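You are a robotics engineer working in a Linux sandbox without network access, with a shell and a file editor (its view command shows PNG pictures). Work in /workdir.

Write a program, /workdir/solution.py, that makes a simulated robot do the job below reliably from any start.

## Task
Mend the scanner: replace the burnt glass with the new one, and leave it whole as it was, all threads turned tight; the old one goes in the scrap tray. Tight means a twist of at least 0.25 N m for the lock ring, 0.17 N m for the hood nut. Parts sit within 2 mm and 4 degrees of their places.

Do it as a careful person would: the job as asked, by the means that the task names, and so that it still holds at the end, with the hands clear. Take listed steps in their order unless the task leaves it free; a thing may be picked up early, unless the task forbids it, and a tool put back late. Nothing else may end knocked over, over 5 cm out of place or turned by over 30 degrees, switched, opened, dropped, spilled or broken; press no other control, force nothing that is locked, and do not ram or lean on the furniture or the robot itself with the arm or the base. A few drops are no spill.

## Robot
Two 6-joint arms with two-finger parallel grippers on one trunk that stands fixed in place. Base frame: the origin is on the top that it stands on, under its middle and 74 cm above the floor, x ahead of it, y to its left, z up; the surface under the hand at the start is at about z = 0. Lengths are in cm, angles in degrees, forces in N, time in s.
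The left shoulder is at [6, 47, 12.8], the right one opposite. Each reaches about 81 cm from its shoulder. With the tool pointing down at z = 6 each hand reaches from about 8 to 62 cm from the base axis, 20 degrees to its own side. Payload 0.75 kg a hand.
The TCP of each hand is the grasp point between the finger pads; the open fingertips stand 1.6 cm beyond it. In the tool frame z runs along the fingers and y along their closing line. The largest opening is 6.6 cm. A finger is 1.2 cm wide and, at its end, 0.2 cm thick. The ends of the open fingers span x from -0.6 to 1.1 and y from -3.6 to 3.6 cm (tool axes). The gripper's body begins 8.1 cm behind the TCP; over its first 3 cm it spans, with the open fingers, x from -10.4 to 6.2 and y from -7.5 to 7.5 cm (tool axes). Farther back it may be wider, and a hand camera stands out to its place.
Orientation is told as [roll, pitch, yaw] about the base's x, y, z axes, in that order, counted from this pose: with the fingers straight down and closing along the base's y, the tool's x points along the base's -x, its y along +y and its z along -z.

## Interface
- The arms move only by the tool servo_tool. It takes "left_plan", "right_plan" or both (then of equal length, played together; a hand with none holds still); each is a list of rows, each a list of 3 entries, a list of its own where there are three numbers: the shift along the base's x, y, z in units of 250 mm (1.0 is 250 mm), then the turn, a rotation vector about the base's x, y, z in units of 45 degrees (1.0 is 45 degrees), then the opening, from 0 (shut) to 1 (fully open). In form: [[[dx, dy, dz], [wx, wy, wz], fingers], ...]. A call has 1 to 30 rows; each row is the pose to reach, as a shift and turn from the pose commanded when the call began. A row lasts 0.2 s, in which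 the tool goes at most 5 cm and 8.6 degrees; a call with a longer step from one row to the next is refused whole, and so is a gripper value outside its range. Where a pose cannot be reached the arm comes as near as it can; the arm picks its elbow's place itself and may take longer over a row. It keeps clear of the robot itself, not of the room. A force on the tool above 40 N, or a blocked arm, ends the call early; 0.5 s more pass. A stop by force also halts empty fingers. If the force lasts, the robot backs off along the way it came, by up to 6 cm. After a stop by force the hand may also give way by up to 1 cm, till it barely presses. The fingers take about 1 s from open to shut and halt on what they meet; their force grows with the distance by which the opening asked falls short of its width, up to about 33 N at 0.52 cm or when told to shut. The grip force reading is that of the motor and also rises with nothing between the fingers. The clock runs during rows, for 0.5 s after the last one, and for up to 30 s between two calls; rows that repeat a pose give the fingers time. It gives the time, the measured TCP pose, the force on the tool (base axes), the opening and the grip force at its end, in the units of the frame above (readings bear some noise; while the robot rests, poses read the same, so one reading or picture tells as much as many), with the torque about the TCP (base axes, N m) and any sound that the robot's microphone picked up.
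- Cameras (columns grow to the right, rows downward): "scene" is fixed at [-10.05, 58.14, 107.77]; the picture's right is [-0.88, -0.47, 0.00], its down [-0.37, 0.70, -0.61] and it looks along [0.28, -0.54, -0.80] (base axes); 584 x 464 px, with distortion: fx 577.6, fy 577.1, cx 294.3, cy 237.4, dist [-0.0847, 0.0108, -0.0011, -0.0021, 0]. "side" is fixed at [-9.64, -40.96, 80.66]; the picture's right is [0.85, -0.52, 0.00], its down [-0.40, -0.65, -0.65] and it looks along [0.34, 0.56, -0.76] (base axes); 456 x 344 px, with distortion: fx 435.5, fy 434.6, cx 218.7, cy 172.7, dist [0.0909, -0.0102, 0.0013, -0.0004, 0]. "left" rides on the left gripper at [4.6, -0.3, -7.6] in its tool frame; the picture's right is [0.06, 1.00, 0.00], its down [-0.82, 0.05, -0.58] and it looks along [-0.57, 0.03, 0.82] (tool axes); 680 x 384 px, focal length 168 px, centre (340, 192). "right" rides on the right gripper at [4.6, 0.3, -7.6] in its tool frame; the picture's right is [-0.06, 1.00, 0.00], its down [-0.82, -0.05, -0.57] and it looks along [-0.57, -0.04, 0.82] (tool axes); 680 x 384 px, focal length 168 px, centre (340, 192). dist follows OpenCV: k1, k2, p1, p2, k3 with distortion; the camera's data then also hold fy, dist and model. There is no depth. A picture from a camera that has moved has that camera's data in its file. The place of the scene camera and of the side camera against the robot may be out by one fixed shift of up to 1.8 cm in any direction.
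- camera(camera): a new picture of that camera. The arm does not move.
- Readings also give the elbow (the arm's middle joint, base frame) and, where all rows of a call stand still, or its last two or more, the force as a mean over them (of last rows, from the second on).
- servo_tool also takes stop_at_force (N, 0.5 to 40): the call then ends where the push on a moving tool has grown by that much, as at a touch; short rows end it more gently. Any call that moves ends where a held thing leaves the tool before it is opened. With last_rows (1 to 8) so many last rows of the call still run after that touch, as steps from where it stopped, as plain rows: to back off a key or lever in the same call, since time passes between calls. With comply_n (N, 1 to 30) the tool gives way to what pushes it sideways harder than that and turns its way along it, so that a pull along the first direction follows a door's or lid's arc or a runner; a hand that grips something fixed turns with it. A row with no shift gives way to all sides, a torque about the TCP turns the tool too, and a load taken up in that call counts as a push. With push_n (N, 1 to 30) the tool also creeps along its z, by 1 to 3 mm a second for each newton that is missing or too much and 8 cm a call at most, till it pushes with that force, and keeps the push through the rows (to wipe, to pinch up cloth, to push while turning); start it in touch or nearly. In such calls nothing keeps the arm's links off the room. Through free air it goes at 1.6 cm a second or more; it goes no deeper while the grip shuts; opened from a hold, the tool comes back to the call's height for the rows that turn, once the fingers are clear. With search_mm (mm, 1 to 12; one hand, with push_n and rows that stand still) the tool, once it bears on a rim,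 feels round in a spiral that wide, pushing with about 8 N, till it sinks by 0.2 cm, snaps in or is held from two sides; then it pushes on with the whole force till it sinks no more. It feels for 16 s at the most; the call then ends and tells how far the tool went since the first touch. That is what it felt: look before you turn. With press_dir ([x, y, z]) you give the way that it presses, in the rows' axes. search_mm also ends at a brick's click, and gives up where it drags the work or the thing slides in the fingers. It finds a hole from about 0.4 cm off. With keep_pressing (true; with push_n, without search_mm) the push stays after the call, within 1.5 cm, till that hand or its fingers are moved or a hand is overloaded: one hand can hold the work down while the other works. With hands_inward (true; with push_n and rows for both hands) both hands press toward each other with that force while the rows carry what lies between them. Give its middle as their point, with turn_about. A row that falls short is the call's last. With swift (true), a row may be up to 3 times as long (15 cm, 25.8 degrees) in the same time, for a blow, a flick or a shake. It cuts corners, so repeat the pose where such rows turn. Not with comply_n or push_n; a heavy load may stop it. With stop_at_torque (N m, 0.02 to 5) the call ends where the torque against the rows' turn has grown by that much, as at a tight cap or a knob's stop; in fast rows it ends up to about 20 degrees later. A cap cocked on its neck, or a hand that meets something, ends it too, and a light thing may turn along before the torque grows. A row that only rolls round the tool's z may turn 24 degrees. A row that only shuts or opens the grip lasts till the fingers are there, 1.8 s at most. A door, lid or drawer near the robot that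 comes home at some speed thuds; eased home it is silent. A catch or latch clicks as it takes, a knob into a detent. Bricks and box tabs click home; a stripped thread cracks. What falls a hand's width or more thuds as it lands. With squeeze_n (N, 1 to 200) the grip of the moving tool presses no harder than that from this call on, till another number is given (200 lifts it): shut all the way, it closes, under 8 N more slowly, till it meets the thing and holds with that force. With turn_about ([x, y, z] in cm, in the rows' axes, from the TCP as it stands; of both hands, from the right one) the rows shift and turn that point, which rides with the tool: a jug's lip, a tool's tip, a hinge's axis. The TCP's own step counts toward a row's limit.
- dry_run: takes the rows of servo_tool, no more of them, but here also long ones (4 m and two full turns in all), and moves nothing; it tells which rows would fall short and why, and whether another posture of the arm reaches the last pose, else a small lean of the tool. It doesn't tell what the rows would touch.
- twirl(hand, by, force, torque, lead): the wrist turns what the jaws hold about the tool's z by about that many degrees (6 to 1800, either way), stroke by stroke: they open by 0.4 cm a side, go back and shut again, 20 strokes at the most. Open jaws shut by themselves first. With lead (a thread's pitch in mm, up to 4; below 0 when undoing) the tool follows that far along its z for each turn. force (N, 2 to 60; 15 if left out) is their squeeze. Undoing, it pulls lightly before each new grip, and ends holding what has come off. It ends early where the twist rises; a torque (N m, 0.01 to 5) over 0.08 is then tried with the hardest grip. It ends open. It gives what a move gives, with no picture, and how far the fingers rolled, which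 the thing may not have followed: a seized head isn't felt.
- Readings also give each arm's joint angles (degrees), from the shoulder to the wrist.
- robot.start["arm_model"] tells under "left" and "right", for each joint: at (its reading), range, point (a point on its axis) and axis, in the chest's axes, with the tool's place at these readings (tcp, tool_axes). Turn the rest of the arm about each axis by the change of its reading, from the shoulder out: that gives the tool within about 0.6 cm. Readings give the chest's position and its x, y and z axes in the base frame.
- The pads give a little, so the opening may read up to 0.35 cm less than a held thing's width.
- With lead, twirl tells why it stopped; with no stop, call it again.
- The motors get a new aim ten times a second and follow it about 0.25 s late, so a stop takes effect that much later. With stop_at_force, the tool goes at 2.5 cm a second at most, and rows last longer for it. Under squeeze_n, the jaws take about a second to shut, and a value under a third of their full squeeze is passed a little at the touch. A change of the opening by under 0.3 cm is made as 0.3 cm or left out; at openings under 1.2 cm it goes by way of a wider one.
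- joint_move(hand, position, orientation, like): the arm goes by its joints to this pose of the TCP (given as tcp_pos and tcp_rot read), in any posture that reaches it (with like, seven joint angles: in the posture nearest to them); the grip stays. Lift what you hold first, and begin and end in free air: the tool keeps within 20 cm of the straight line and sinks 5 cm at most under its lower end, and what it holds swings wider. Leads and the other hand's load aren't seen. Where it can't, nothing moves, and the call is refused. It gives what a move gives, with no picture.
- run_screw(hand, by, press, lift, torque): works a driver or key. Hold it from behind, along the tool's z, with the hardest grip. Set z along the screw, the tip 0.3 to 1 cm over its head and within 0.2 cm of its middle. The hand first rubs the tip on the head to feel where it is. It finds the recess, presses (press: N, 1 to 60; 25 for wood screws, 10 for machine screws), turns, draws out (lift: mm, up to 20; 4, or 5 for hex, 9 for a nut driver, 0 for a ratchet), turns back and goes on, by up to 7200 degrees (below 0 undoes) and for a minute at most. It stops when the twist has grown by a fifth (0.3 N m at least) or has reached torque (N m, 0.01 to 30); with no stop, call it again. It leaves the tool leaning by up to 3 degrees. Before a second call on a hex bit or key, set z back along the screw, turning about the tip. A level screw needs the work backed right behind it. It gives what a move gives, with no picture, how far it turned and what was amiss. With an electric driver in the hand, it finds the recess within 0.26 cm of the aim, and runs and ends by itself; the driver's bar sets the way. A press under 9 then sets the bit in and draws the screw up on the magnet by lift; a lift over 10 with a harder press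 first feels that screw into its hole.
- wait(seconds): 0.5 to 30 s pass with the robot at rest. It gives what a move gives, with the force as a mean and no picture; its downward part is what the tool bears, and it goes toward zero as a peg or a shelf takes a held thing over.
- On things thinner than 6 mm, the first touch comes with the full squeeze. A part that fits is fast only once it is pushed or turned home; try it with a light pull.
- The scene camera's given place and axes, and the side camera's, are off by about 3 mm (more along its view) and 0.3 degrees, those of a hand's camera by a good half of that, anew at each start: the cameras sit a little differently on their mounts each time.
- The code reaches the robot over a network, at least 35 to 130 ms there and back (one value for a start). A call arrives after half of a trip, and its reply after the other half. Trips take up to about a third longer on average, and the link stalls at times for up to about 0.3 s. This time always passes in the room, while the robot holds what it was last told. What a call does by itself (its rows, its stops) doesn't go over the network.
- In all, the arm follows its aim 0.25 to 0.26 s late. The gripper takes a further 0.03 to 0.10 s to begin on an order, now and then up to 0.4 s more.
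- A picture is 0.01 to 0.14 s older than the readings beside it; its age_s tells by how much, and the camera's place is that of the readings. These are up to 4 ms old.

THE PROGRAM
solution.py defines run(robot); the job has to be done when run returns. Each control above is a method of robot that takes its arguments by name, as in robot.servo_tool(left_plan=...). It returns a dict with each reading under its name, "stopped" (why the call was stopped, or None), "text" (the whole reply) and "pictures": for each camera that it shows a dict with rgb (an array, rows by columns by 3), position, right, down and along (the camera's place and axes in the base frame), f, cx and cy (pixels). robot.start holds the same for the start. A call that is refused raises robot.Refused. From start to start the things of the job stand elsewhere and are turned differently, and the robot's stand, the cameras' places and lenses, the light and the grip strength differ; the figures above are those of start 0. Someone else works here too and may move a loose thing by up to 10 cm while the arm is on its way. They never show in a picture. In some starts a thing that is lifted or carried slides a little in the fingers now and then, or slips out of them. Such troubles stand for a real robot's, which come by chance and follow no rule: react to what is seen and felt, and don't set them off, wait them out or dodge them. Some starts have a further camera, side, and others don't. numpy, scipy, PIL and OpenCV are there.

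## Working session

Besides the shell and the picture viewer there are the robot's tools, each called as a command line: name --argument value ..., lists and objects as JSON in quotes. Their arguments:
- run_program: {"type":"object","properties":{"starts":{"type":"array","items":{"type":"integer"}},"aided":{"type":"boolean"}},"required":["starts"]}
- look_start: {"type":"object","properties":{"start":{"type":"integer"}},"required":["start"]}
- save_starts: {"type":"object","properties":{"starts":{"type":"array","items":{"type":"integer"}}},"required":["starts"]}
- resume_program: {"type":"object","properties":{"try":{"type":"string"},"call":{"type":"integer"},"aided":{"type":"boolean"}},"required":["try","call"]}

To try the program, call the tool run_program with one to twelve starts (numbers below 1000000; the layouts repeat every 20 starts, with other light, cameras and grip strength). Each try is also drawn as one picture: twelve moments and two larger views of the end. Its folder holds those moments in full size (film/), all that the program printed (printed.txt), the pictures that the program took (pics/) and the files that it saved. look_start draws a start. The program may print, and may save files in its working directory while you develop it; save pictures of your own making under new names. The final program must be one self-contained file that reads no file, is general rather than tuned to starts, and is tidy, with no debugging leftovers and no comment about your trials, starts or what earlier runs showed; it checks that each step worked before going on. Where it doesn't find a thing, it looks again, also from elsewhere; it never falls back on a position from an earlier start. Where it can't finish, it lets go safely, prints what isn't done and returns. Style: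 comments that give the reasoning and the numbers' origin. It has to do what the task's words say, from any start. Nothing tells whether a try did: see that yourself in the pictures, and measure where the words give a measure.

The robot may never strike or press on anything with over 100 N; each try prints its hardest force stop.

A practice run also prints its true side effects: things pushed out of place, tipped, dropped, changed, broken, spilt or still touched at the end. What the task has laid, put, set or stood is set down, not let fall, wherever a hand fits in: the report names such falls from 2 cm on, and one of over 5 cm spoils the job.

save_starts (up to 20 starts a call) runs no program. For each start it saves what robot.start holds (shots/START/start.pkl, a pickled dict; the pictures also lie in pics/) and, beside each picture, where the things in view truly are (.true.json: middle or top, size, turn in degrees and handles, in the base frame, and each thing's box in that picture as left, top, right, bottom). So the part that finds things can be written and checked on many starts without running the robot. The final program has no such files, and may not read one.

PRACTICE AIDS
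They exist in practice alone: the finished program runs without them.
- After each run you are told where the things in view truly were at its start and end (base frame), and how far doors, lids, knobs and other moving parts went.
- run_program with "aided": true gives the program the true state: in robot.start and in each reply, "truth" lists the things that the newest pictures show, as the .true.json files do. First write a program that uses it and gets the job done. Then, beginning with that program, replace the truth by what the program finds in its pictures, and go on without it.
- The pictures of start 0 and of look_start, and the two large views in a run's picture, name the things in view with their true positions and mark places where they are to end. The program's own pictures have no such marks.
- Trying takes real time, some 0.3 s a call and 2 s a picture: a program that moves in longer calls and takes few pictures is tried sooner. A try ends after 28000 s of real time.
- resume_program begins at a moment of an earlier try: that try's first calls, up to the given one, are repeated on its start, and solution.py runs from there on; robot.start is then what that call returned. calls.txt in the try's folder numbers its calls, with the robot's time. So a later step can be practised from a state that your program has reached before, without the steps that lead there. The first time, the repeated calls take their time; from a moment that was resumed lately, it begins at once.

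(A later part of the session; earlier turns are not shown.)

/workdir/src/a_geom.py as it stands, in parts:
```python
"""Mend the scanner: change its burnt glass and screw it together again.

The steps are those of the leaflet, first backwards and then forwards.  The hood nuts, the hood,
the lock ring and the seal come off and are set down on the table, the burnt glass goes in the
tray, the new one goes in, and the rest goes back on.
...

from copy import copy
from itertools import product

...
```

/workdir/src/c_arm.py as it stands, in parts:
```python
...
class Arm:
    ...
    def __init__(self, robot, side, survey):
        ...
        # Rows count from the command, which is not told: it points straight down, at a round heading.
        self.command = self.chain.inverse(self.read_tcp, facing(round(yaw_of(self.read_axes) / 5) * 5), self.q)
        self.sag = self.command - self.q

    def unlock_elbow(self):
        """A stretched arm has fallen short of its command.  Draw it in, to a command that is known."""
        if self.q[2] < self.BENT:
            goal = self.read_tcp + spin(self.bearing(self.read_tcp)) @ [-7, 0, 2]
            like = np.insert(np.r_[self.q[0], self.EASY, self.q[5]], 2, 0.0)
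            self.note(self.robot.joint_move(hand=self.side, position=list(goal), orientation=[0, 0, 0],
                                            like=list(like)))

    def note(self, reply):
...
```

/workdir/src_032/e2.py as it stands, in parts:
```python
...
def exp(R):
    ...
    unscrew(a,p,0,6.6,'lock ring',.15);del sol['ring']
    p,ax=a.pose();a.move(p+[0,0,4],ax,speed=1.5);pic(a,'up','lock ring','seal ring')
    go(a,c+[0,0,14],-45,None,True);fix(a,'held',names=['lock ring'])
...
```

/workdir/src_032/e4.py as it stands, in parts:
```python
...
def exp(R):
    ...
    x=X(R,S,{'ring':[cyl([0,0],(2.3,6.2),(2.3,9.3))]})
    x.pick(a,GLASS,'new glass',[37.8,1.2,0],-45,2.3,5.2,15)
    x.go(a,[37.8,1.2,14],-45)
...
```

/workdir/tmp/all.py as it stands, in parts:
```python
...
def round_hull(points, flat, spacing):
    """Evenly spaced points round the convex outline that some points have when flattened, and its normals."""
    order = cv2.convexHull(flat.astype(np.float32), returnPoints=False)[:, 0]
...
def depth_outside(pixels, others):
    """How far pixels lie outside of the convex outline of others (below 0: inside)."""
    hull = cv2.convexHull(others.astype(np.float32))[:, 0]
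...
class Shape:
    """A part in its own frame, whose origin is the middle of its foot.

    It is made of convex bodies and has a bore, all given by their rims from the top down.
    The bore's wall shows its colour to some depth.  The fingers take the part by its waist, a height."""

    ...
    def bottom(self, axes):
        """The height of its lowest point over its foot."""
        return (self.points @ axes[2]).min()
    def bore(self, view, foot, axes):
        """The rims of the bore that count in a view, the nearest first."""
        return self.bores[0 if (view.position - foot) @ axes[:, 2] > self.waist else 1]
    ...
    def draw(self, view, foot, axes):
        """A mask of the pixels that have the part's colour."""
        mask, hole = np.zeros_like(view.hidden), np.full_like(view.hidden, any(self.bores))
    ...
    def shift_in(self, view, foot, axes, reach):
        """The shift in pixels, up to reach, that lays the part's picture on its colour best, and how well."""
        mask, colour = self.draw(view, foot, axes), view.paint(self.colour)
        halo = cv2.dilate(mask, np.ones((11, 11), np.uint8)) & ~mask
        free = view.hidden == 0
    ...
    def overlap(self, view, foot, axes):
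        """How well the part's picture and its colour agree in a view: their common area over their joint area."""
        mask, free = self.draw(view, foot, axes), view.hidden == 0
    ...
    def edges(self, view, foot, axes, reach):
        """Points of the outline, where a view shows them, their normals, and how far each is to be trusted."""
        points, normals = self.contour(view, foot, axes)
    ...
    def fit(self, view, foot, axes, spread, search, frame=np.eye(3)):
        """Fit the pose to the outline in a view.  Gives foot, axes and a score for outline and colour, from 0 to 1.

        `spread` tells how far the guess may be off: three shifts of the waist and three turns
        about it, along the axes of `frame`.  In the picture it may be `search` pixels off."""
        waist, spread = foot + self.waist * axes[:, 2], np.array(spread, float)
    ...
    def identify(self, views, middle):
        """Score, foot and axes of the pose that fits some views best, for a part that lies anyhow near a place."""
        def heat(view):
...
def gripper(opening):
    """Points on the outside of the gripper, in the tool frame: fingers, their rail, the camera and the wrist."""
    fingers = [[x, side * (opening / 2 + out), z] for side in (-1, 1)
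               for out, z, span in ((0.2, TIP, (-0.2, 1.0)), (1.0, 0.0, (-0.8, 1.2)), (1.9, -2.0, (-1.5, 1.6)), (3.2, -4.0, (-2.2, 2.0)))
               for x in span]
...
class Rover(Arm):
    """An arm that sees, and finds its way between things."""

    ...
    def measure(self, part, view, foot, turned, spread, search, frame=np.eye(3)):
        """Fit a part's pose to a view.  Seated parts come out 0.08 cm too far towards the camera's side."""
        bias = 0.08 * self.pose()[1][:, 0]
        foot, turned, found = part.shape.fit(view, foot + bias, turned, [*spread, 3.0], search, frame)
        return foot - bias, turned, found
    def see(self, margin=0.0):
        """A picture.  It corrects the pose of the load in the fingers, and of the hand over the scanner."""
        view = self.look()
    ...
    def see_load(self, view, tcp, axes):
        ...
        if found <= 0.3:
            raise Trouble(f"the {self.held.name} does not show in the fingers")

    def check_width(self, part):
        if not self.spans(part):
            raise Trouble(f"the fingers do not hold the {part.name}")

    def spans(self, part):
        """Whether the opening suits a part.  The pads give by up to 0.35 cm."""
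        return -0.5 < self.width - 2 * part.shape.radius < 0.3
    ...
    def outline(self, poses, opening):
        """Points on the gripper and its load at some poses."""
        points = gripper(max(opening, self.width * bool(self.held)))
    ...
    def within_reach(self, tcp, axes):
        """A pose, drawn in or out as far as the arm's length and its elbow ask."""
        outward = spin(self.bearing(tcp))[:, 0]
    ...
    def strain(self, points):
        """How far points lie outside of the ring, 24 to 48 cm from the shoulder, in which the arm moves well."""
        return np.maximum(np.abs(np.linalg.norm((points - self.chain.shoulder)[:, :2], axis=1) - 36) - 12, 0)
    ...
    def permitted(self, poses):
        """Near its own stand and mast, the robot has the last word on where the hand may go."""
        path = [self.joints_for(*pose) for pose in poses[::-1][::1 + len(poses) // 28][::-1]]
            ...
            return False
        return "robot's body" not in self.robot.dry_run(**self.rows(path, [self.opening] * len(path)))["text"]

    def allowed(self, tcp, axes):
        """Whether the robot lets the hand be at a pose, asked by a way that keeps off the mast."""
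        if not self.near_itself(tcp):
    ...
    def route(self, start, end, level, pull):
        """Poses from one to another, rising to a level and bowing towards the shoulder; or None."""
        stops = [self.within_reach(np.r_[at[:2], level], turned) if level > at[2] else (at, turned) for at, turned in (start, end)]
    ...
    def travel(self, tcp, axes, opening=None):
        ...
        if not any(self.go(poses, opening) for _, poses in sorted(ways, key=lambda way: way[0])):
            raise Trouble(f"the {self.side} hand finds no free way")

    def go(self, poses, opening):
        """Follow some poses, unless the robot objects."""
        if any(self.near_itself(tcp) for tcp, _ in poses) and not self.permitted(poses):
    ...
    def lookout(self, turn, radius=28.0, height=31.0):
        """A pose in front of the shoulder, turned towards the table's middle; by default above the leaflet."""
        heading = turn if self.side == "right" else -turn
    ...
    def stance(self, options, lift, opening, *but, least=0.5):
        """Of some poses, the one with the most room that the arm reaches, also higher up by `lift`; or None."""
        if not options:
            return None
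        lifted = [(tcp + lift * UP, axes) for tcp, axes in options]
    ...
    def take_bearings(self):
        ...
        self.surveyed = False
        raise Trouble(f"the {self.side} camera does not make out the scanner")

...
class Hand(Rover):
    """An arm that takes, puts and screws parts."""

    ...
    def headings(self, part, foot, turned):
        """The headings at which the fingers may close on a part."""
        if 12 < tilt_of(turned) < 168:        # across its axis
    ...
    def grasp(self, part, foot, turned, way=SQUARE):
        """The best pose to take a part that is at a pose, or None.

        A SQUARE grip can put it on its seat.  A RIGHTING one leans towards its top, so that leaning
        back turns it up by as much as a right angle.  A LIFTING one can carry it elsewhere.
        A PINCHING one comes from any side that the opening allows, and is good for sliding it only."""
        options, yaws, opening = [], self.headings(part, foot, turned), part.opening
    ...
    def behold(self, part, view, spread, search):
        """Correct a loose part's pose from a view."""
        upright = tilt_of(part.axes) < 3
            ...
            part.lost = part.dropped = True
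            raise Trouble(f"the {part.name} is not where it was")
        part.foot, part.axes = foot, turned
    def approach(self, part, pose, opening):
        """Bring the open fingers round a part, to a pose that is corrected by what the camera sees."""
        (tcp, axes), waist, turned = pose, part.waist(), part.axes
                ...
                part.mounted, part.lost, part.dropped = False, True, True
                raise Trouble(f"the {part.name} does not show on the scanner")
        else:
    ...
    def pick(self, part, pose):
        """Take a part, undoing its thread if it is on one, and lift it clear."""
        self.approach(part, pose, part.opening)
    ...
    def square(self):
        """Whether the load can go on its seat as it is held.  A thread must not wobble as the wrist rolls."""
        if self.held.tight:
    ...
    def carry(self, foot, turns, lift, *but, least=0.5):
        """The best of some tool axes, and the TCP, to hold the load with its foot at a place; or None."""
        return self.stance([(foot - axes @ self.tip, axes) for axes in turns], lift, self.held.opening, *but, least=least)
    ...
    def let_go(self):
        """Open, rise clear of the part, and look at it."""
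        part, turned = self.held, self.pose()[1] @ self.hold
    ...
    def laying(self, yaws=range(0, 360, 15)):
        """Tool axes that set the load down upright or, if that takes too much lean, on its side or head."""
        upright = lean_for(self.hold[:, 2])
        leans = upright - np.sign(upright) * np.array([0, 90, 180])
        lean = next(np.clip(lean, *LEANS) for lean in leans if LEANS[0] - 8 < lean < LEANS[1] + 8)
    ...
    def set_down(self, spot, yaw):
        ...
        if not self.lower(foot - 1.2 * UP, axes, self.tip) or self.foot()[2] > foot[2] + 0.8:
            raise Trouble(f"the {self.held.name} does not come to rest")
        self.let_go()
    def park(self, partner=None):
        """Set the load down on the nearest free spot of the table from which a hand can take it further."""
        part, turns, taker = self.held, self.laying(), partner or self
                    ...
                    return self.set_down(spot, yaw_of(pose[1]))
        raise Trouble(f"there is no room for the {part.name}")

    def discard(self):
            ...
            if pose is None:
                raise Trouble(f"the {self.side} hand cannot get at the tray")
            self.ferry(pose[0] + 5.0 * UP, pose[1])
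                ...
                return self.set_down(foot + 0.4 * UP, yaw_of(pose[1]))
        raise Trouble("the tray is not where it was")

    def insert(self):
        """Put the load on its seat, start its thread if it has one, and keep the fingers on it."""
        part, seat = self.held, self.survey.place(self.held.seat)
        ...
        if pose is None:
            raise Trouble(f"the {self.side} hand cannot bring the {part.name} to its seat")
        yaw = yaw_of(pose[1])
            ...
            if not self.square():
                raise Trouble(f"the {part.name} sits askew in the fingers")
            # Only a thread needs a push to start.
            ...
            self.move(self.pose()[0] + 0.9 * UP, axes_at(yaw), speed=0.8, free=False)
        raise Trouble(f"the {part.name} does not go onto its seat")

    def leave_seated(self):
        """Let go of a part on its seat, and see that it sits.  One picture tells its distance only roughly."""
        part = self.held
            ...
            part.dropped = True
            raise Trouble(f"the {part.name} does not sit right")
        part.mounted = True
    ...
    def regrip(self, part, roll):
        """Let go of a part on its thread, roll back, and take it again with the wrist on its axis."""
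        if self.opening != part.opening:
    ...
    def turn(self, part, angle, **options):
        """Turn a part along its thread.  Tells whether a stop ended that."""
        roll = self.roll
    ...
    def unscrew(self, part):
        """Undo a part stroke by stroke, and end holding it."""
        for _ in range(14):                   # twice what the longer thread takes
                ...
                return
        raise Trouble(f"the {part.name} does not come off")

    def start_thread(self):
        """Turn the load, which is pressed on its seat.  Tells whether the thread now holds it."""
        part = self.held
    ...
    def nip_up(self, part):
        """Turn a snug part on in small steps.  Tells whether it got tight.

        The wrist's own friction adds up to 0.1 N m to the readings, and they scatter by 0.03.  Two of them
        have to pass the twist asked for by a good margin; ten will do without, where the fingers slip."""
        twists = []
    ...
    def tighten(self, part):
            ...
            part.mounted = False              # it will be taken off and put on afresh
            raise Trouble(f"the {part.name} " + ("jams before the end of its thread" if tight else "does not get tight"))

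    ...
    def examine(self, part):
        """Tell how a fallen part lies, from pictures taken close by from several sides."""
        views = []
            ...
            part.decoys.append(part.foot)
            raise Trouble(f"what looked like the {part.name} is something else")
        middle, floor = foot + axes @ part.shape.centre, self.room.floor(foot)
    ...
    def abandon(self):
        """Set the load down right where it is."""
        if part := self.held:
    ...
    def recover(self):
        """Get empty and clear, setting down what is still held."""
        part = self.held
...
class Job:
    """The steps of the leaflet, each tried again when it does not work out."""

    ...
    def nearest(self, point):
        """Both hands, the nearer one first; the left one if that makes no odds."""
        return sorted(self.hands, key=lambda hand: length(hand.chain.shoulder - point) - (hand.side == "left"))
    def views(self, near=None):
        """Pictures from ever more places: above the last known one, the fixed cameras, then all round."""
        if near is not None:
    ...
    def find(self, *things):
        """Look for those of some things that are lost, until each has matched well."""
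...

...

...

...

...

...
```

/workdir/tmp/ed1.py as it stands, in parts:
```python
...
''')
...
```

```bash
cd /workdir/src; cat > e_parts.py <<'E'


# ---------------------------------------------------------------------------------------- The parts' shapes

def rim(radius, z, y=0.0):
    return circle([0.0, y, z], radius, int(16 + 20 * radius))


def round_hull(points, flat, spacing):
    """Evenly spaced points round the convex outline that some points have when flattened, and its normals."""
    order = cv2.convexHull(flat.astype(np.float32), returnPoints=False)[:, 0]
    order = np.r_[order, order[0]]
    edges = np.diff(flat[order], axis=0)
    run = np.r_[0, np.cumsum(np.linalg.norm(edges, axis=1))]
    at = np.arange(0, run[-1], min(spacing, run[-1] / 24))
    edges = edges[np.searchsorted(run, at, "right") - 1]
    return (np.stack([np.interp(at, run, values) for values in points[order].T], 1),
            np.c_[edges[:, 1], -edges[:, 0]] / np.linalg.norm(edges, axis=1)[:, None])


def hull_rim(points, spacing=0.3):
    return round_hull(points, points[:, :2], spacing)[0]


def depth_outside(pixels, others):
    """How far pixels lie outside of the convex outline of others (below 0: inside)."""
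    hull = cv2.convexHull(others.astype(np.float32))[:, 0]
    edges = np.roll(hull, -1, 0) - hull
    normals = np.c_[edges[:, 1], -edges[:, 0]] / (np.linalg.norm(edges, axis=1)[:, None] + 1e-9)
    return (pixels @ normals.T - (hull * normals).sum(1)).max(1)


class Shape:
    """A part in its own frame, whose origin is the middle of its foot.

    It is made of convex bodies and has a bore, all given by their rims from the top down.
    The bore's wall shows its colour to some depth.  The fingers take the part by its waist, a height."""

    def __init__(self, colour, bodies, bore, depth, waist):
        self.colour, self.bodies, self.waist = colour, [np.vstack(rims) for rims in bodies], waist
        self.bores = [[edge for edge in rims if abs(edge[0, 2] - rims[0][0, 2]) <= depth]
                      for rims in (bore, bore[::-1])]                           # from above and from below
        self.points = np.vstack(self.bodies)
        self.height = self.points[:, 2].max()
        self.radius = self.points[self.points[:, 2] == self.height, 0].max()    # at its top, where it is gripped
        self.girth = self.points[:, 0].max()                                    # of its widest round body
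        self.reach = np.linalg.norm(self.points[:, :2], axis=1).max()           # with the ears of a flange
        self.centre = self.points[:, 2].mean() * UP

    def bottom(self, axes):
        """The height of its lowest point over its foot."""
        return (self.points @ axes[2]).min()

    def bore(self, view, foot, axes):
        """The rims of the bore that count in a view, the nearest first."""
        return self.bores[0 if (view.position - foot) @ axes[:, 2] > self.waist else 1]

    def contour(self, view, foot, axes):
        """Points on the outline that a view shows, 4 pixels apart, and its normals in the picture."""
        def flat(points):
            return view.project(points @ axes.T + foot)

        found = []
        for body in self.bodies:
            points, normals = round_hull(body, flat(body), 4.0)
            seen = np.min([depth_outside(flat(points), flat(other)) for other in self.bodies], 0) > -0.1
            found.append((points[seen], normals[seen]))
        # Of the bore only the nearest narrow rim is sharp, where one sees past it and through the others.
        bore = self.bore(view, foot, axes)
        for edge in sorted(bore, key=lambda edge: edge[0, 0])[:1]:
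            points, normals = round_hull(edge, flat(edge), 4.0)
            seen = np.max([depth_outside(flat(points), flat(other)) for other in bore], 0) < 0.1
            found.append((points[seen], -normals[seen]))
        return [np.vstack(arrays) for arrays in zip(*found)]

    def draw(self, view, foot, axes):
        """A mask of the pixels that have the part's colour."""
        mask, hole = np.zeros_like(view.hidden), np.full_like(view.hidden, any(self.bores))
        for body in self.bodies:
            view.cover(mask, body @ axes.T + foot)
        for edge in self.bore(view, foot, axes):
            hole &= view.cover(np.zeros_like(mask), edge @ axes.T + foot)
        return mask & ~hole

    def shift_in(self, view, foot, axes, reach):
        """The shift in pixels, up to reach, that lays the part's picture on its colour best, and how well.

        The score is the share of that colour in the part's picture, less its share in a halo round it."""
        mask, colour = self.draw(view, foot, axes), view.paint(self.colour)
        halo = cv2.dilate(mask, np.ones((11, 11), np.uint8)) & ~mask
        free = view.hidden == 0
        if (mask * free).sum() < 30:
            return np.zeros(2), 0.0
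        x, y, w, h = cv2.boundingRect(halo)
        windows = [np.pad(np.float32(image), reach)[y:y + h + 2 * reach, x:x + w + 2 * reach]
                   for image in (colour * free, free)]

        def share(area):
            pattern = np.float32(area[y:y + h, x:x + w])
            coloured, seen = (cv2.matchTemplate(window, pattern, cv2.TM_CCORR) for window in windows)
            return coloured / (seen + 0.1 * area.sum())

        _, best, _, where = cv2.minMaxLoc(share(mask) - share(halo))
        return np.array(where) - reach, best

    def overlap(self, view, foot, axes):
        """How well the part's picture and its colour agree in a view: their common area over their joint area."""
        mask, free = self.draw(view, foot, axes), view.hidden == 0
        colour = view.paint(self.colour) * cv2.dilate(mask, np.ones((21, 21), np.uint8)) * free
        return float((colour * mask).sum() / (np.maximum(colour, mask * free).sum() + 10))

    def edges(self, view, foot, axes, reach):
        """Points of the outline, where a view shows them, their normals, and how far each is to be trusted."""
        points, normals = self.contour(view, foot, axes)
        pixels, colour = view.project(points @ axes.T + foot), view.paint(self.colour)
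        if reach > 5:                         # too far to follow edges: shift the whole picture
            return points, pixels + self.shift_in(view, foot, axes, reach)[0], normals, np.ones(len(points))
        free = sample(np.float32(cv2.dilate(view.hidden, np.ones((5, 5), np.uint8))), pixels, outside=1)[:, 0] == 0
        if not free.any():
            return points[free], pixels[free], normals[free], np.zeros(0)
        points, pixels, normals = points[free], pixels[free], normals[free]
        # The outline is a step of 25 grey levels or more, with the part's colour inside and not outside.
        offsets, inner, outer = profiles(view.rgb, pixels, normals, reach + 1)
        step = np.linalg.norm(outer - inner, axis=2)
        inside = profiles(colour, pixels - normals, normals, reach + 1)[1][..., 0]
        outside = profiles(colour, pixels + normals, normals, reach + 1)[2][..., 0]
        score = np.minimum(step / 25, 1) * inside * (1.25 - outside) * np.exp(-0.5 * (offsets / reach) ** 2)
        offset, _ = peaks(offsets, step, offsets[score.argmax(1)])
        return points, pixels + offset[:, None] * normals, normals, np.minimum(score.max(1) / 0.6, 1)

    def fit(self, view, foot, axes, spread, search, frame=np.eye(3)):
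        """Fit the pose to the outline in a view.  Gives foot, axes and a score for outline and colour, from 0 to 1.

        `spread` tells how far the guess may be off: three shifts of the waist and three turns
        about it, along the axes of `frame`.  In the picture it may be `search` pixels off."""
        waist, spread = foot + self.waist * axes[:, 2], np.array(spread, float)

        def pose(change):
            turned = rot(frame @ change[3:]) @ axes
            return waist + frame @ change[:3] - self.waist * turned[:, 2], turned

        def misfit(change):
            at, turned = pose(change)
            return ((targets - view.project(points @ turned.T + at)) * normals).sum(1)

        change = np.zeros(6)
        for reach in (search, 5, 3, 2, 1.5):
            points, targets, normals, trust = self.edges(view, *pose(change), reach)
            if len(trust) < 12:
                return foot, axes, 0.0
            for k in range(5):
                error = misfit(change)
                slope = np.stack([(error - misfit(change + 1e-3 * unit)) / 1e-3 for unit in np.eye(6)], 1)
                agree = 1 / (1 + (error / (0.3 * reach)) ** 2) if k and reach <= 5 else 1.0
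                # Neighbouring points err together, so each counts as good to 1.5 pixels only.
                weight = trust ** 2 * agree / 1.5 ** 2
                change += np.linalg.solve(slope.T @ (slope * weight[:, None]) + np.diag(spread ** -2),
                                          slope.T @ (error * weight) - change / spread ** 2)
        return *pose(change), float(np.mean(trust * (np.abs(error) < 1.0)) + self.overlap(view, *pose(change))) / 2

    def identify(self, views, middle):
        """Score, foot and axes of the pose that fits some views best, for a part that lies anyhow near a place."""
        def heat(view):
            size = view.focal[0] * self.girth / length(middle - view.position)
            blurred = cv2.GaussianBlur(view.paint(self.colour) * (view.hidden == 0), (0, 0), size)
            return sample(blurred, view.project(grid), outside=0)

        def rough(axes):
            return -sum(self.shift_in(view, middle - axes @ self.centre, axes, 12)[1] for view in views)

        def refined(axes):
            # The cameras' places disagree by some millimetres, so the views are fitted one by one, and averaged.
            foot = middle - axes @ self.centre
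            for slack in (10.0, 4.0, 0.5):
                feet, turns, scores = zip(*(self.fit(view, foot, axes, [0.5] * 3 + [slack] * 3, 12) for view in views))
                foot, axes = np.mean(feet, 0), Rotation.from_matrix(turns).mean().as_matrix()
            return np.mean(scores), foot, axes

        # Its middle is where, within 3 cm, all views show the most of its colour.
        grid = middle + np.stack(np.meshgrid(*[np.arange(-3, 3.1, 0.25)] * 3), -1).reshape(25, -1, 3)
        middle = grid.reshape(-1, 3)[sum(map(heat, views)).argmax()]
        rolls = range(0, 180, 15) if self.reach > 1.5 * self.girth else [0]
        turns = [spin(yaw) @ rot([0, tilt, 0]) @ spin(roll) for tilt in range(0, 181, 30)
                 for yaw in range(0, 360 if tilt % 180 else 1, 30) for roll in rolls[::3 if tilt % 180 else 1]]
        # Top and foot have much the same outline, so each good guess is also tried end for end.
        return max((refined(axes @ rot([0, flip, 0])) for axes in sorted(turns, key=rough)[:3] for flip in (0, 180)),
                   key=lambda fit: fit[0])


# Radii and heights were fitted to outlines in hand-camera pictures.
NUT = Shape("brass", [[rim(1.155, 2.8), rim(1.14, 1.8)], [rim(0.55, 1.8), rim(0.55, 0.0)]],
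            bore=[rim(0.29, 2.8), rim(0.29, 0.0)], depth=0.0, waist=2.3)
GLASS = Shape("brass", [[rim(1.77, 1.5), rim(1.74, 0.0)]],
              bore=[rim(1.31, z) for z in (1.5, 1.0, 0.5, 0.0)], depth=0.6, waist=0.75)
BURNT = Shape("brass", [GLASS.bodies], bore=[], depth=0.0, waist=0.75)          # its pane is as brown as brass
SEAL = Shape("red", [[rim(2.06, 1.0), rim(2.06, 0.0)]],
             bore=[rim(1.28, 1.0), rim(1.28, 0.7), rim(1.82, 0.0)], depth=1.0, waist=0.5)
RING = Shape("blue", [[rim(2.6, 2.5), rim(2.65, 0.0)]],
             bore=[rim(1.42, 2.5), rim(1.42, 2.1), rim(2.27, 0.0)], depth=2.5, waist=1.25)
FLANGE = [hull_rim(np.vstack([rim(3.64, z), rim(1.21, z, STUD_Y), rim(1.21, z, -STUD_Y)])) for z in (0.0, 0.4)]
HOOD = Shape("silver", [FLANGE, [rim(3.2, 0.4), rim(3.25, 3.8), rim(2.1, 5.2)], [rim(2.1, 5.2), rim(2.03, 6.4)]],
             bore=[rim(1.75, 6.4), rim(1.75, 5.2), rim(3.0, 0.0)], depth=1.5, waist=5.8)
E
cat > f_room.py <<'E'


# ---------------------------------------------------------------------------------------- The room

GRID = 0.25                                   # the table within the arms' reach is mapped in squares of this size
TABLE = np.stack(np.meshgrid(np.arange(-12, 72, GRID), np.arange(-52, 52, GRID), indexing="ij"), -1)


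def plane(view, colour, z):
    """A colour's map over the table, were it all at one height."""
    return sample(colour, view.project(np.dstack([TABLE, np.full(TABLE.shape[:2], z)])), outside=0)[..., 0]


def match(view, probes, yaws=(0,), z=0.0, near=None, where=True):
    """Score, foot and axes of the pose at which a pattern of coloured points fits a view best.

    A probe is a colour, a weight (below 0 where that colour must not be) and points.
    Of places that fit about as well, the one `near` the last known is taken."""
    rows, columns = TABLE.shape[:2]
    score, pad = np.zeros((len(yaws), rows, columns), np.float32), int(30 / GRID)
    for colour, weight, points in probes:
        seen = view.paint(colour) * (view.hidden == 0)
        for height in set(points[:, 2]):
            level = np.pad(plane(view, seen, z + height), pad) * np.float32(weight / len(points))
            for layer, yaw in zip(score, yaws):
                for i, j, _ in np.round(points[points[:, 2] == height] @ spin(yaw).T / GRID).astype(int) + pad:
                    layer += level[i:i + rows, j:j + columns]
    far = 0.0 if near is None else 0.015 * np.linalg.norm(TABLE - near[:2], axis=2)
    score = np.where(where, score, -1.0)
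    k, i, j = np.unravel_index((score - far).argmax(), score.shape)
    return float(score[k, i, j]), np.r_[TABLE[i, j], z], spin(yaws[k])


def border(x, y, z):
    return hull_rim(box(x, y, z), 1.5)


def on_leaflet(across, up):
    """Points in the plane of the leaflet's face, which is 42 wide, and whose top is 26.5 high and 14.7 back."""
    return np.array([[z * 14.7 / 26.5, y, max(z, 0.0)] for y in across for z in up])


def blob_for(shape):
    """Probes for a part's colour however it lies.  It fills half of its disc then, which is weighted up."""
    middle = [0, 0, shape.height / 2]
    disc = np.vstack([circle(middle, share * shape.girth, count) for share, count in ((0.3, 6), (0.6, 12), (0.9, 18))])
    return [(shape.colour, 1.8, disc), (shape.colour, -1.8, circle(middle, shape.reach + 1.3))]


# Each pattern has points just inside of a thing's outline, and about a centimetre outside of it.
GLASS_PROBES = [("brass", 1.0, circle([0, 0, 1.5], 1.54)), ("brass", -1.0, circle([0, 0, 1.5], 2.57))]
SCANNER_PROBES = [("brass", 0.5, np.vstack([circle([0, y, 9.4], 0.75, 8) for y in (-STUD_Y, STUD_Y)])),
                  ("black", 0.5, border(PLATE_X - 0.5, PLATE_Y - 0.5, PLATE_Z)),
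                  ("black", -0.5, border(PLATE_X + 1.0, PLATE_Y + 1.0, PLATE_Z))]
TRAY_PROBES = [("red", 1.0, np.vstack([border(6.1, 4.6, 2.6), border(3.5, 2.0, 0.4)])),
               ("red", -1.0, border(7.6, 6.1, 2.6))]
ALONG, RUNGS = np.arange(-20, 21, 4), np.arange(0.7, 26, 5)
LEAFLET_PROBES = [("paper", 1.0, np.vstack([on_leaflet(ALONG, RUNGS), on_leaflet(ALONG, [0.7]),
                                            on_leaflet([-20.3, 20.3], RUNGS)])),
                  ("paper", -0.7, np.vstack([on_leaflet(ALONG, [-1.5, 27.5]), on_leaflet([-22, 22], RUNGS)])),
                  ("table", 0.3, on_leaflet(ALONG, [-2.0]))]


def column(*rings):
    """A convex body from rings (x, y, z, radius)."""
    return np.vstack([circle(ring[:3], ring[3], 12) for ring in rings])


class Thing:
    """Something in the room: convex bodies in its own frame, and its pose (None until it is found)."""

    def __init__(self, name, bodies, probes=None, yaws=(0,), sure=0.75, foot=None):
        self.name, self.bodies = name, bodies
        self.probes, self.yaws, self.sure = probes, yaws, sure   # how to look for it, and the score of a good match
        self.planes = [np.unique(ConvexHull(body[::1 + len(body) // 40]).equations.round(3), axis=0) for body in bodies]
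        self.foot, self.axes, self.lost = foot, np.eye(3), foot is None

    def solids(self):
        return [body @ self.axes.T + self.foot for body in self.bodies]

    def top(self):
        return np.vstack(self.solids())[:, 2].max()

    def distance(self, points):
        """No more than the distance of each point from the thing."""
        local = (points - self.foot) @ self.axes
        return np.min([(local @ planes[:, :3].T + planes[:, 3]).max(-1) for planes in self.planes], 0)


class Part(Thing):
    """A part of the scanner, and how it is handled.

    seat     where its foot comes to rest (on a thread: at its start), in the scanner's frame
    gates    the heights of what it has to pass on the way there
    grip     the TCP's height over its foot
    opening  and squeeze are those of the fingers
    tight    the height of its foot at the end of its thread, if it has one
    twist    the torque that the task asks for there"""

    def __init__(self, name, shape, seat, gates, grip, opening, squeeze, tight=None, twist=0.0, mounted=True):
        super().__init__(name, shape.bodies, GLASS_PROBES if shape is GLASS else None, sure=0.55)
        self.shape, self.seat, self.gates = shape, np.array(seat, float), gates
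        self.grip, self.opening, self.squeeze = grip, opening, squeeze
        self.wide = min(opening + 1.0, FULL_OPEN)                        # an opening that takes it from any side
        self.tight, self.twist = tight, twist
        self.mounted, self.lost = mounted, not mounted
        self.place = self.seat * [1, 1, 0] + (tight or seat[2]) * UP     # its foot while it is mounted
        self.dropped = False                  # whether it may lie anyhow
        self.decoys = []                      # places where something else had its colour
        self.grasp = None                     # the tool's heading against it and its lean, if it is not round

    def middle(self):
        return self.foot + self.axes @ self.shape.centre

    def waist(self):
        return self.foot + self.shape.waist * self.axes[:, 2]


class Room:
    """What stands on the table, and where there is room.  Sizes were measured in pictures."""

    def __init__(self, robot, survey):
        self.robot, self.survey = robot, survey
        self.scanner = Thing("scanner", [np.vstack([box(4.6, 10.4, 0), box(4.6, 8.8, PLATE_Z)])],
                             SCANNER_PROBES, range(-90, 90, 5))
        self.posts = Thing("barrel and studs", [column((0, 0, 6, 2.3), (0, 0, 7.8, 2.3))]
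                           + [column((0, y, 6, 0.3), (0, y, 7.5, 0.3)) for y in (-STUD_Y, STUD_Y)])
        self.tray = Thing("scrap tray", [np.vstack([box(6.5, 5.0, 0), box(6.5, 5.0, 2.6)])],
                          TRAY_PROBES, range(-90, 90, 6))
        self.leaflet = Thing("leaflet", [np.vstack([on_leaflet([-21, 21], [0, 26.5]), box(9.7, 21, 0) + [9.7, 0, 0]])],
                             LEAFLET_PROBES, range(-44, 45, 2))
        # The robot's own mast leans back from its foot; each arm stands on a plate.
        bodies = [column((0, 0, 0, 5), (0, 0, 10, 5)), column((-1, 0, 10, 2.5), (-10, 0, 45, 2.5))]
        for side in ("left", "right"):
            x, y, _ = robot.start["arm_model"][side]["point"][1]
            bodies += [column((x, y, 0, 11.5), (x, y, 2, 11.5)), column((x, y, 0, 7), (x, y, 16, 6))]
        self.body = Thing("robot", bodies, foot=np.zeros(3))
        # The scanner is screwed down 40 cm from the wall behind it and 65 cm from the one to its right.
        self.walls = Thing("walls", [np.vstack([box(20, 150, z) + [60, 0, 0] for z in (-20, 150)]),
                                     np.vstack([box(150, 20, z) - [0, 85, 0] for z in (-20, 150)])])
        self.parts = []
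        self.green = np.zeros(TABLE.shape[:2], bool)      # where the bare table has been seen

    def things(self, *but):
        """All whose place is known.  What is mounted follows the survey."""
        if self.scanner.foot is not None:
            self.scanner.foot = self.posts.foot = self.walls.foot = self.survey.place([0, 0, 0])
            self.scanner.axes = self.posts.axes = self.survey.axes
            for part in self.parts:
                if part.mounted:
                    part.foot, part.axes = self.survey.place(part.place), self.survey.axes
        things = self.scanner, self.posts, self.tray, self.leaflet, self.body, self.walls, *self.parts
        return [thing for thing in things if thing.foot is not None and thing not in but]

    def clearance(self, points, *but):
        """The least distance of each set of points from all things."""
        return np.min([thing.distance(points).min(-1) for thing in self.things(*but)], 0)

    def bed(self, part, foot):
        """What a part lies on or in.  The fingers have to come close to that."""
        if self.on_seat(part, foot):
            return [self.scanner, self.posts] + [other for other in self.parts if other.mounted]
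        return [self.scanner] if self.over_scanner(foot) else [self.tray] if self.in_tray(foot) else []

    def floor(self, point):
        """The height of what is under a point: the scanner's top, the tray's floor or the table."""
        return PLATE_Z if self.over_scanner(point, 0.5) and point[2] > 4 else 0.4 if self.in_tray(point) else 0.0

    def on_scanner(self):
        """All solids that stand on the scanner's top."""
        return [solid for thing in self.things() if self.over_scanner(thing.foot)
                for solid in thing.solids() if solid[:, 2].min() > 1]

    def over_scanner(self, point, margin=0.0):
        off = np.abs((point - self.survey.place([0, 0, 0])) @ self.survey.axes)
        return bool((off[:2] - margin < [PLATE_X, PLATE_Y]).all())

    def in_tray(self, point):
        return bool((np.abs((point - self.tray.foot) @ self.tray.axes) < [6.0, 4.5, 2.5]).all())

    def on_seat(self, part, foot):
        return length((foot - self.survey.place(part.seat))[:2]) < 0.8 and foot[2] > PLATE_Z - 0.5

    def on_thread(self, part):
        """Whether a part is on its thread or may be, having fallen onto it."""
        upright = part.foot[2] < part.seat[2] + 0.3 and tilt_of(part.axes) < 6
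        return part.mounted or upright and self.on_seat(part, part.foot)

    def fixed_views(self):
        for camera in ("scene", "side"):
            if camera in self.robot.start["pictures"]:
                yield View(self.robot.camera(camera=camera)["pictures"][camera])

    def note_table(self, view):
        self.green |= plane(view, view.paint("table"), 0.0) > 0.5

    @staticmethod
    def without(view, others):
        """A copy of a view in which some things count as hidden, with a margin for their doubtful places."""
        masked, mask = copy(view), np.zeros_like(view.hidden)
        for solid in [solid for other in others for solid in other.solids()]:
            view.cover(mask, solid)
        masked.hidden = cv2.dilate(mask, np.ones((9, 9), np.uint8)) | view.hidden
        return masked

    def doubles(self, part):
        """The things that have a part's colour.  The leaflet shows them all."""
        alike = {SEAL: [self.tray], HOOD: [self.body]}.get(part.shape, [])
        return [self.leaflet, *alike] + [other for other in self.things(part)
                                         if other in self.parts and other.shape.colour == part.shape.colour]

    def spot(self, thing, view):
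        """Score, foot and axes of a thing's best match in a view, away from all else that is known."""
        if thing in self.parts and thing.dropped:
            return self.spot_fallen(thing, view)
        others = () if thing in (self.scanner, self.leaflet) else self.things(thing, self.body, self.walls)
        return match(self.without(view, others), thing.probes, thing.yaws, near=thing.foot)

    def spot_fallen(self, part, view):
        """The same for a part that may lie anyhow, on the scanner or within 7 cm of where the table shows."""
        fresh = cv2.distanceTransform(np.uint8(~self.green), cv2.DIST_L2, 3) * GRID < 7
        for decoy in part.decoys:
            fresh &= np.linalg.norm(TABLE - decoy[:2], axis=2) > 3
        off = np.abs((TABLE - self.survey.state[:2]) @ self.survey.axes[:2, :2])
        aloft = (off < [PLATE_X + 0.5, PLATE_Y + 0.5]).all(2)
        view = self.without(view, self.doubles(part))
        found = [match(view, blob_for(part.shape), z=PLATE_Z + 0.5, near=part.foot, where=fresh & aloft)]
        # What shows against the scanner's top lies on it, not behind it.
        view.cover(view.hidden, self.survey.place(box(PLATE_X, PLATE_Y, PLATE_Z)))
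        found.append(match(view, blob_for(part.shape), near=part.foot, where=fresh & ~aloft))
        return max(found, key=lambda found: found[0])

    def accept(self, thing, foot, axes):
        """Take a match for a thing's pose."""
        if thing is self.scanner:
            self.survey.state[:3] = *foot[:2], yaw_of(axes)
        elif thing in self.parts:             # a patch of colour does not tell how it is turned
            axes = spin(yaw_of(thing.axes))
        elif thing.foot is not None:          # all things look the same half a turn on
            axes = spin(yaw_of(thing.axes) + wrap(yaw_of(axes) - yaw_of(thing.axes), 180))
        thing.foot, thing.axes, thing.lost = foot, axes, False

    def free_places(self, part):
        """Feet of the places, 1.5 cm apart, where the table was seen bare under and round a part."""
        bare = cv2.distanceTransform(self.green.astype(np.uint8), cv2.DIST_L2, 3) * GRID
        feet = TABLE[::6, ::6][bare[::6, ::6] > min(part.shape.reach, 4.0) + 1.0]
        return np.c_[feet, np.zeros(len(feet))]
E
```

```text
(no output)
```

```bash
cd /workdir/src; cat > g_hand.py <<'E'


# ---------------------------------------------------------------------------------------- The hands

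PITCH = 0.1                                   # both threads rise by a millimetre a turn
LEANS = (-52.0, 38.0)                         # farther, and the camera or the gripper's back nears the table
PAD = 0.35                                    # the middle of a fingertip, along the tool's x
SQUARE, RIGHTING, LIFTING, PINCHING = range(4)        # ways to take a part; see Hand.grasp


def gripper(opening):
    """Points on the outside of the gripper, in the tool frame: fingers, their rail, the camera and the wrist.

    The fingers' sizes are those of their outline in the pictures, the others those of the data sheet."""
    sections = (0.2, TIP, (-0.2, 1.0)), (1.0, 0.0, (-0.8, 1.2)), (1.9, -2.0, (-1.5, 1.6)), (3.2, -4.0, (-2.2, 2.0))
    fingers = [[x, side * (opening / 2 + thick), z] for side in (-1, 1) for thick, z, span in sections for x in span]
    rail = [[x, y, z] for x in (-3, 4) for y in (-7.5, -3.5, 0, 3.5, 7.5) for z in (-6, -11)]
    body = [[x, y, z] for x, z in ((6.2, -8), (6.2, -14), (-7, -8), (-10.4, -8), (-12, -14)) for y in (-2.5, 2.5)]
    return np.vstack([fingers, rail, body, circle([0, 0, -21], 5, 8)])


def fingertip_height(tcp, axes):
    return tcp[2] + (FINGER[:2] @ axes[2]).min()


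class Rover(Arm):
    """An arm that sees, and finds its way between things."""

    def __init__(self, robot, side, room):
        super().__init__(robot, side, room.survey)
        self.room = room
        self.held = None                      # the part in the fingers,
        self.tip = self.hold = None           # its foot and axes in the tool frame,
        self.taken = None                     # and what they were when it last came to rest there
        self.surveyed = False                 # whether the errors of this arm's joints are known
        self.edges = 0                        # how many edges of the scanner the last picture showed

    # Seeing

    def measure(self, part, view, foot, turned, spread, search, frame=np.eye(3)):
        """Fit a part's pose to a view.

        Against the scanner's edges, a part's outline lies 0.08 cm too far towards the camera's side."""
        bias = 0.08 * self.pose()[1][:, 0]
        foot, turned, found = part.shape.fit(view, foot + bias, turned, [*spread, 3.0], search, frame)
        return foot - bias, turned, found

    def see(self, margin=0.0):
        """A picture.  It corrects the pose of the load in the fingers, and of the hand over the scanner."""
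        view = self.look()
        tcp, axes = self.pose()
        if self.held:
            self.see_load(view, tcp, axes)
            for body in self.held.shape.bodies:
                view.cover(view.hidden, (body @ self.hold.T + self.tip) @ axes.T + tcp)
        self.edges = 0
        if self.surveyed and self.room.over_scanner(tcp, margin):
            self.edges = self.survey.update(view, self, self.room.on_scanner())
        return view

    def see_load(self, view, tcp, axes):
        """Find how the load sits.  The pads fix it but for sliding between them and tipping about their closing line.

        One picture tells depth and tilt poorly, so it is trusted with them only when the load has moved."""
        self.check_width(self.held)
        for moved, spread in ((False, [0.12, 0.05, 0.2, 0.5, 1.5]), (True, [0.5, 0.1, 0.5, 1.0, 8.0])):
            tip, hold = self.taken
            foot, turned, found = self.measure(self.held, view, tcp + axes @ tip, axes @ hold, spread, 15, axes)
            if found > 0.3:
                self.tip, self.hold = axes.T @ (foot - tcp), axes.T @ turned
                if moved:
                    self.taken = self.tip, self.hold
            if found > 0.6 and length(self.tip - tip) < 0.4:
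                return
        if found <= 0.3:
            raise Trouble(f"the {self.held.name} does not show in the fingers")

    def check_width(self, part):
        if not self.spans(part):
            raise Trouble(f"the fingers do not hold the {part.name}")

    def spans(self, part):
        """Whether the opening suits a part.  The pads give by up to 0.35 cm."""
        return -0.5 < self.width - 2 * part.shape.radius < 0.3

    def foot(self):
        """Where the load's foot is."""
        tcp, axes = self.pose()
        return tcp + axes @ self.tip

    # Finding a way

    def outline(self, poses, opening):
        """Points on the gripper and its load at some poses."""
        points = gripper(max(opening, self.width * bool(self.held)))
        if self.held:
            points = np.vstack([points, self.held.shape.points[::5] @ self.hold.T + self.tip])
        return np.array([points @ axes.T + tcp for tcp, axes in poses])

    def elbow_clear(self, tcp, axes):
        """With the wrist drawn in, the arm leans back towards the wall.  Its elbow stands out by 3 cm."""
        if self.polar(tcp - 20 * axes[:, 2])[1] > 32 or self.room.walls.foot is None:
            return True
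        q = self.joints_for(tcp, axes)
        return q is not None and self.room.walls.distance(self.chain.elbow(q)) > 5.5

    def within_reach(self, tcp, axes):
        """A pose, drawn in or out as far as the arm's length and its elbow ask."""
        outward = spin(self.bearing(tcp))[:, 0]
        for _ in range(12):
            if self.polar(tcp)[1] > 35 and not self.reaches(tcp, axes):
                tcp = tcp - outward
            elif not self.elbow_clear(tcp, axes):
                tcp = tcp + outward
            else:
                break
        return tcp, axes

    def strain(self, points):
        """How far points lie outside of the ring, 24 to 48 cm from the shoulder, in which the arm moves well."""
        return np.maximum(np.abs(np.linalg.norm((points - self.chain.shoulder)[:, :2], axis=1) - 36) - 12, 0)

    def near_itself(self, tcp):
        return self.polar(tcp)[1] < 25 or length(tcp[:2]) < 20

    def permitted(self, poses):
        """Near its own stand and mast, the robot has the last word on where the hand may go."""
        path = [self.joints_for(*pose) for pose in poses[::-1][::1 + len(poses) // 28][::-1]]     # 30 rows at most
        if any(q is None for q in path):
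            return False
        return "robot's body" not in self.robot.dry_run(**self.rows(path, [self.opening] * len(path)))["text"]

    def allowed(self, tcp, axes):
        """Whether the robot lets the hand be at a pose, asked by a way that keeps off the mast."""
        if not self.near_itself(tcp):
            return True
        here = self.pose()
        aside = [self.unpolar(self.bearing(at), 28.0, 22.0) for at in (here[0], tcp)]
        stops = [here, (aside[0], here[1]), (aside[1], axes), self.within_reach(tcp + 10 * UP, axes), (tcp, axes)]
        return self.permitted([pose for leg in zip(stops, stops[1:]) for pose in self.line(*leg, 4.0)])

    def route(self, start, end, level, pull):
        """Poses from one to another, rising to a level and bowing towards the shoulder; or None."""
        stops = [self.within_reach(np.r_[at[:2], level], turned) if level > at[2] else (at, turned)
                 for at, turned in (start, end)]
        if pull:
            half = self.line(*stops, 1.0)
            at, turned = half[len(half) // 2]
            stops.insert(1, self.within_reach(self.unpolar(*self.polar(at) * [1, 1 - pull, 1]), turned))
        if any(self.joints_for(*stop) is None for stop in stops):
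            return None
        legs = [(a, b) for a, b in zip([start] + stops, stops + [end])
                if length(a[0] - b[0]) + length(a[1] - b[1]) > 1e-6]
        return [start] + [pose for leg in legs for pose in self.line(*leg, 3.0)]

    def travel(self, tcp, axes, opening=None):
        """Go to a pose in free air, by the lowest way that has room.  The highest passes over the leaflet."""
        start, wide, ways = self.pose(), max(self.opening, opening or 0.0), []
        for level, pull in product((0, 8, 12, 16, 20, 30), (0.0, 0.25, -0.2, 0.5)):
            poses = self.route(start, (tcp, axes), level, pull)
            if poses is None:
                continue
            free = self.room.clearance(self.outline(poses, wide))
            if free.min() < min(0.5, free[0], free[-1]) or not all(self.elbow_clear(*pose) for pose in poses[3::2]):
                continue
            # The ends may lie close to things; from there on the gap has to grow to 2.5 cm,
            # which covers the errors of the fixed cameras and the arm's lag.
            run = np.r_[0, np.cumsum([length(b[0] - a[0]) for a, b in zip(poses, poses[1:])])]
            wanted = np.minimum(2.5, np.minimum(free[0] + 0.3 * run, free[-1] + 0.3 * (run[-1] - run)))
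            lack = np.max(wanted - free)
            if lack >= 0.05:
                ways.append((lack + 0.01 * run[-1], poses[1:]))
            elif self.go(poses[1:], opening):
                return
        if not any(self.go(poses, opening) for _, poses in sorted(ways, key=lambda way: way[0])):
            raise Trouble(f"the {self.side} hand finds no free way")

    def go(self, poses, opening):
        """Follow some poses, unless the robot objects."""
        if any(self.near_itself(tcp) for tcp, _ in poses) and not self.permitted(poses):
            return False
        if poses:
            self.trace(poses, opening)
        return True

    def lookout(self, turn, radius=28.0, height=31.0):
        """A pose in front of the shoulder, turned towards the table's middle; by default above the leaflet."""
        heading = turn if self.side == "right" else -turn
        return self.unpolar(heading, radius, height), facing(heading)

    def rest(self):
        """Get out of the way of the other hand and of the fixed cameras."""
        if length(self.pose()[0] - self.lookout(10)[0]) > 3:
            self.travel(*self.lookout(10))

    def stance(self, options, lift, opening, *but, least=0.5):
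        """Of some poses, the one with the most room that the arm reaches, also higher up by `lift`; or None.

        Where there is room enough, little roll and little lean count."""
        if not options:
            return None
        lifted = [(tcp + lift * UP, axes) for tcp, axes in options]
        free = np.minimum(*(self.room.clearance(self.outline(poses, opening), *but) for poses in (options, lifted)))
        merit = [min(gap, 2.5) - abs(self.roll_for(*pose)) / 200 - tilt_of(-pose[1]) / 20
                 for gap, pose in zip(free, options)]
        for k in np.argsort(merit)[::-1]:
            if (free[k] > least and self.reaches(*options[k]) and self.reaches(*lifted[k])
                    and self.elbow_clear(*lifted[k]) and self.allowed(*options[k])):
                return options[k]
        return None

    def take_bearings(self):
        """Find the errors of this arm's joints from two good pictures of the scanner, taken over its near end."""
        middle, good = self.survey.place([0, 0, 0]), 0
        ends = self.survey.place([[0, -STUD_Y, 0], [0, STUD_Y, 0]])
        end = min(ends, key=lambda end: length(end - self.chain.shoulder))
        stations = (0.7, 18, 45), (0.7, 17, -45), (1.0, 17, 0), (0.5, 19, 70), (0.5, 19, -70), (1.1, 20, 20)
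        for share, height, turn in stations:
            pose = self.within_reach(middle + share * (end - middle) + height * UP,
                                     facing(heading_of(middle - end) + turn))
            if not self.allowed(*pose):
                continue
            self.travel(*pose)
            if self.surveyed:
                self.see(margin=10.0)
            else:                             # the edges are too far off to follow, so the whole top is matched first
                view, yaws = self.look(), self.survey.state[2] + np.arange(-12, 13, 2)
                score, foot, axes = match(view, SCANNER_PROBES[1:], yaws, near=middle)
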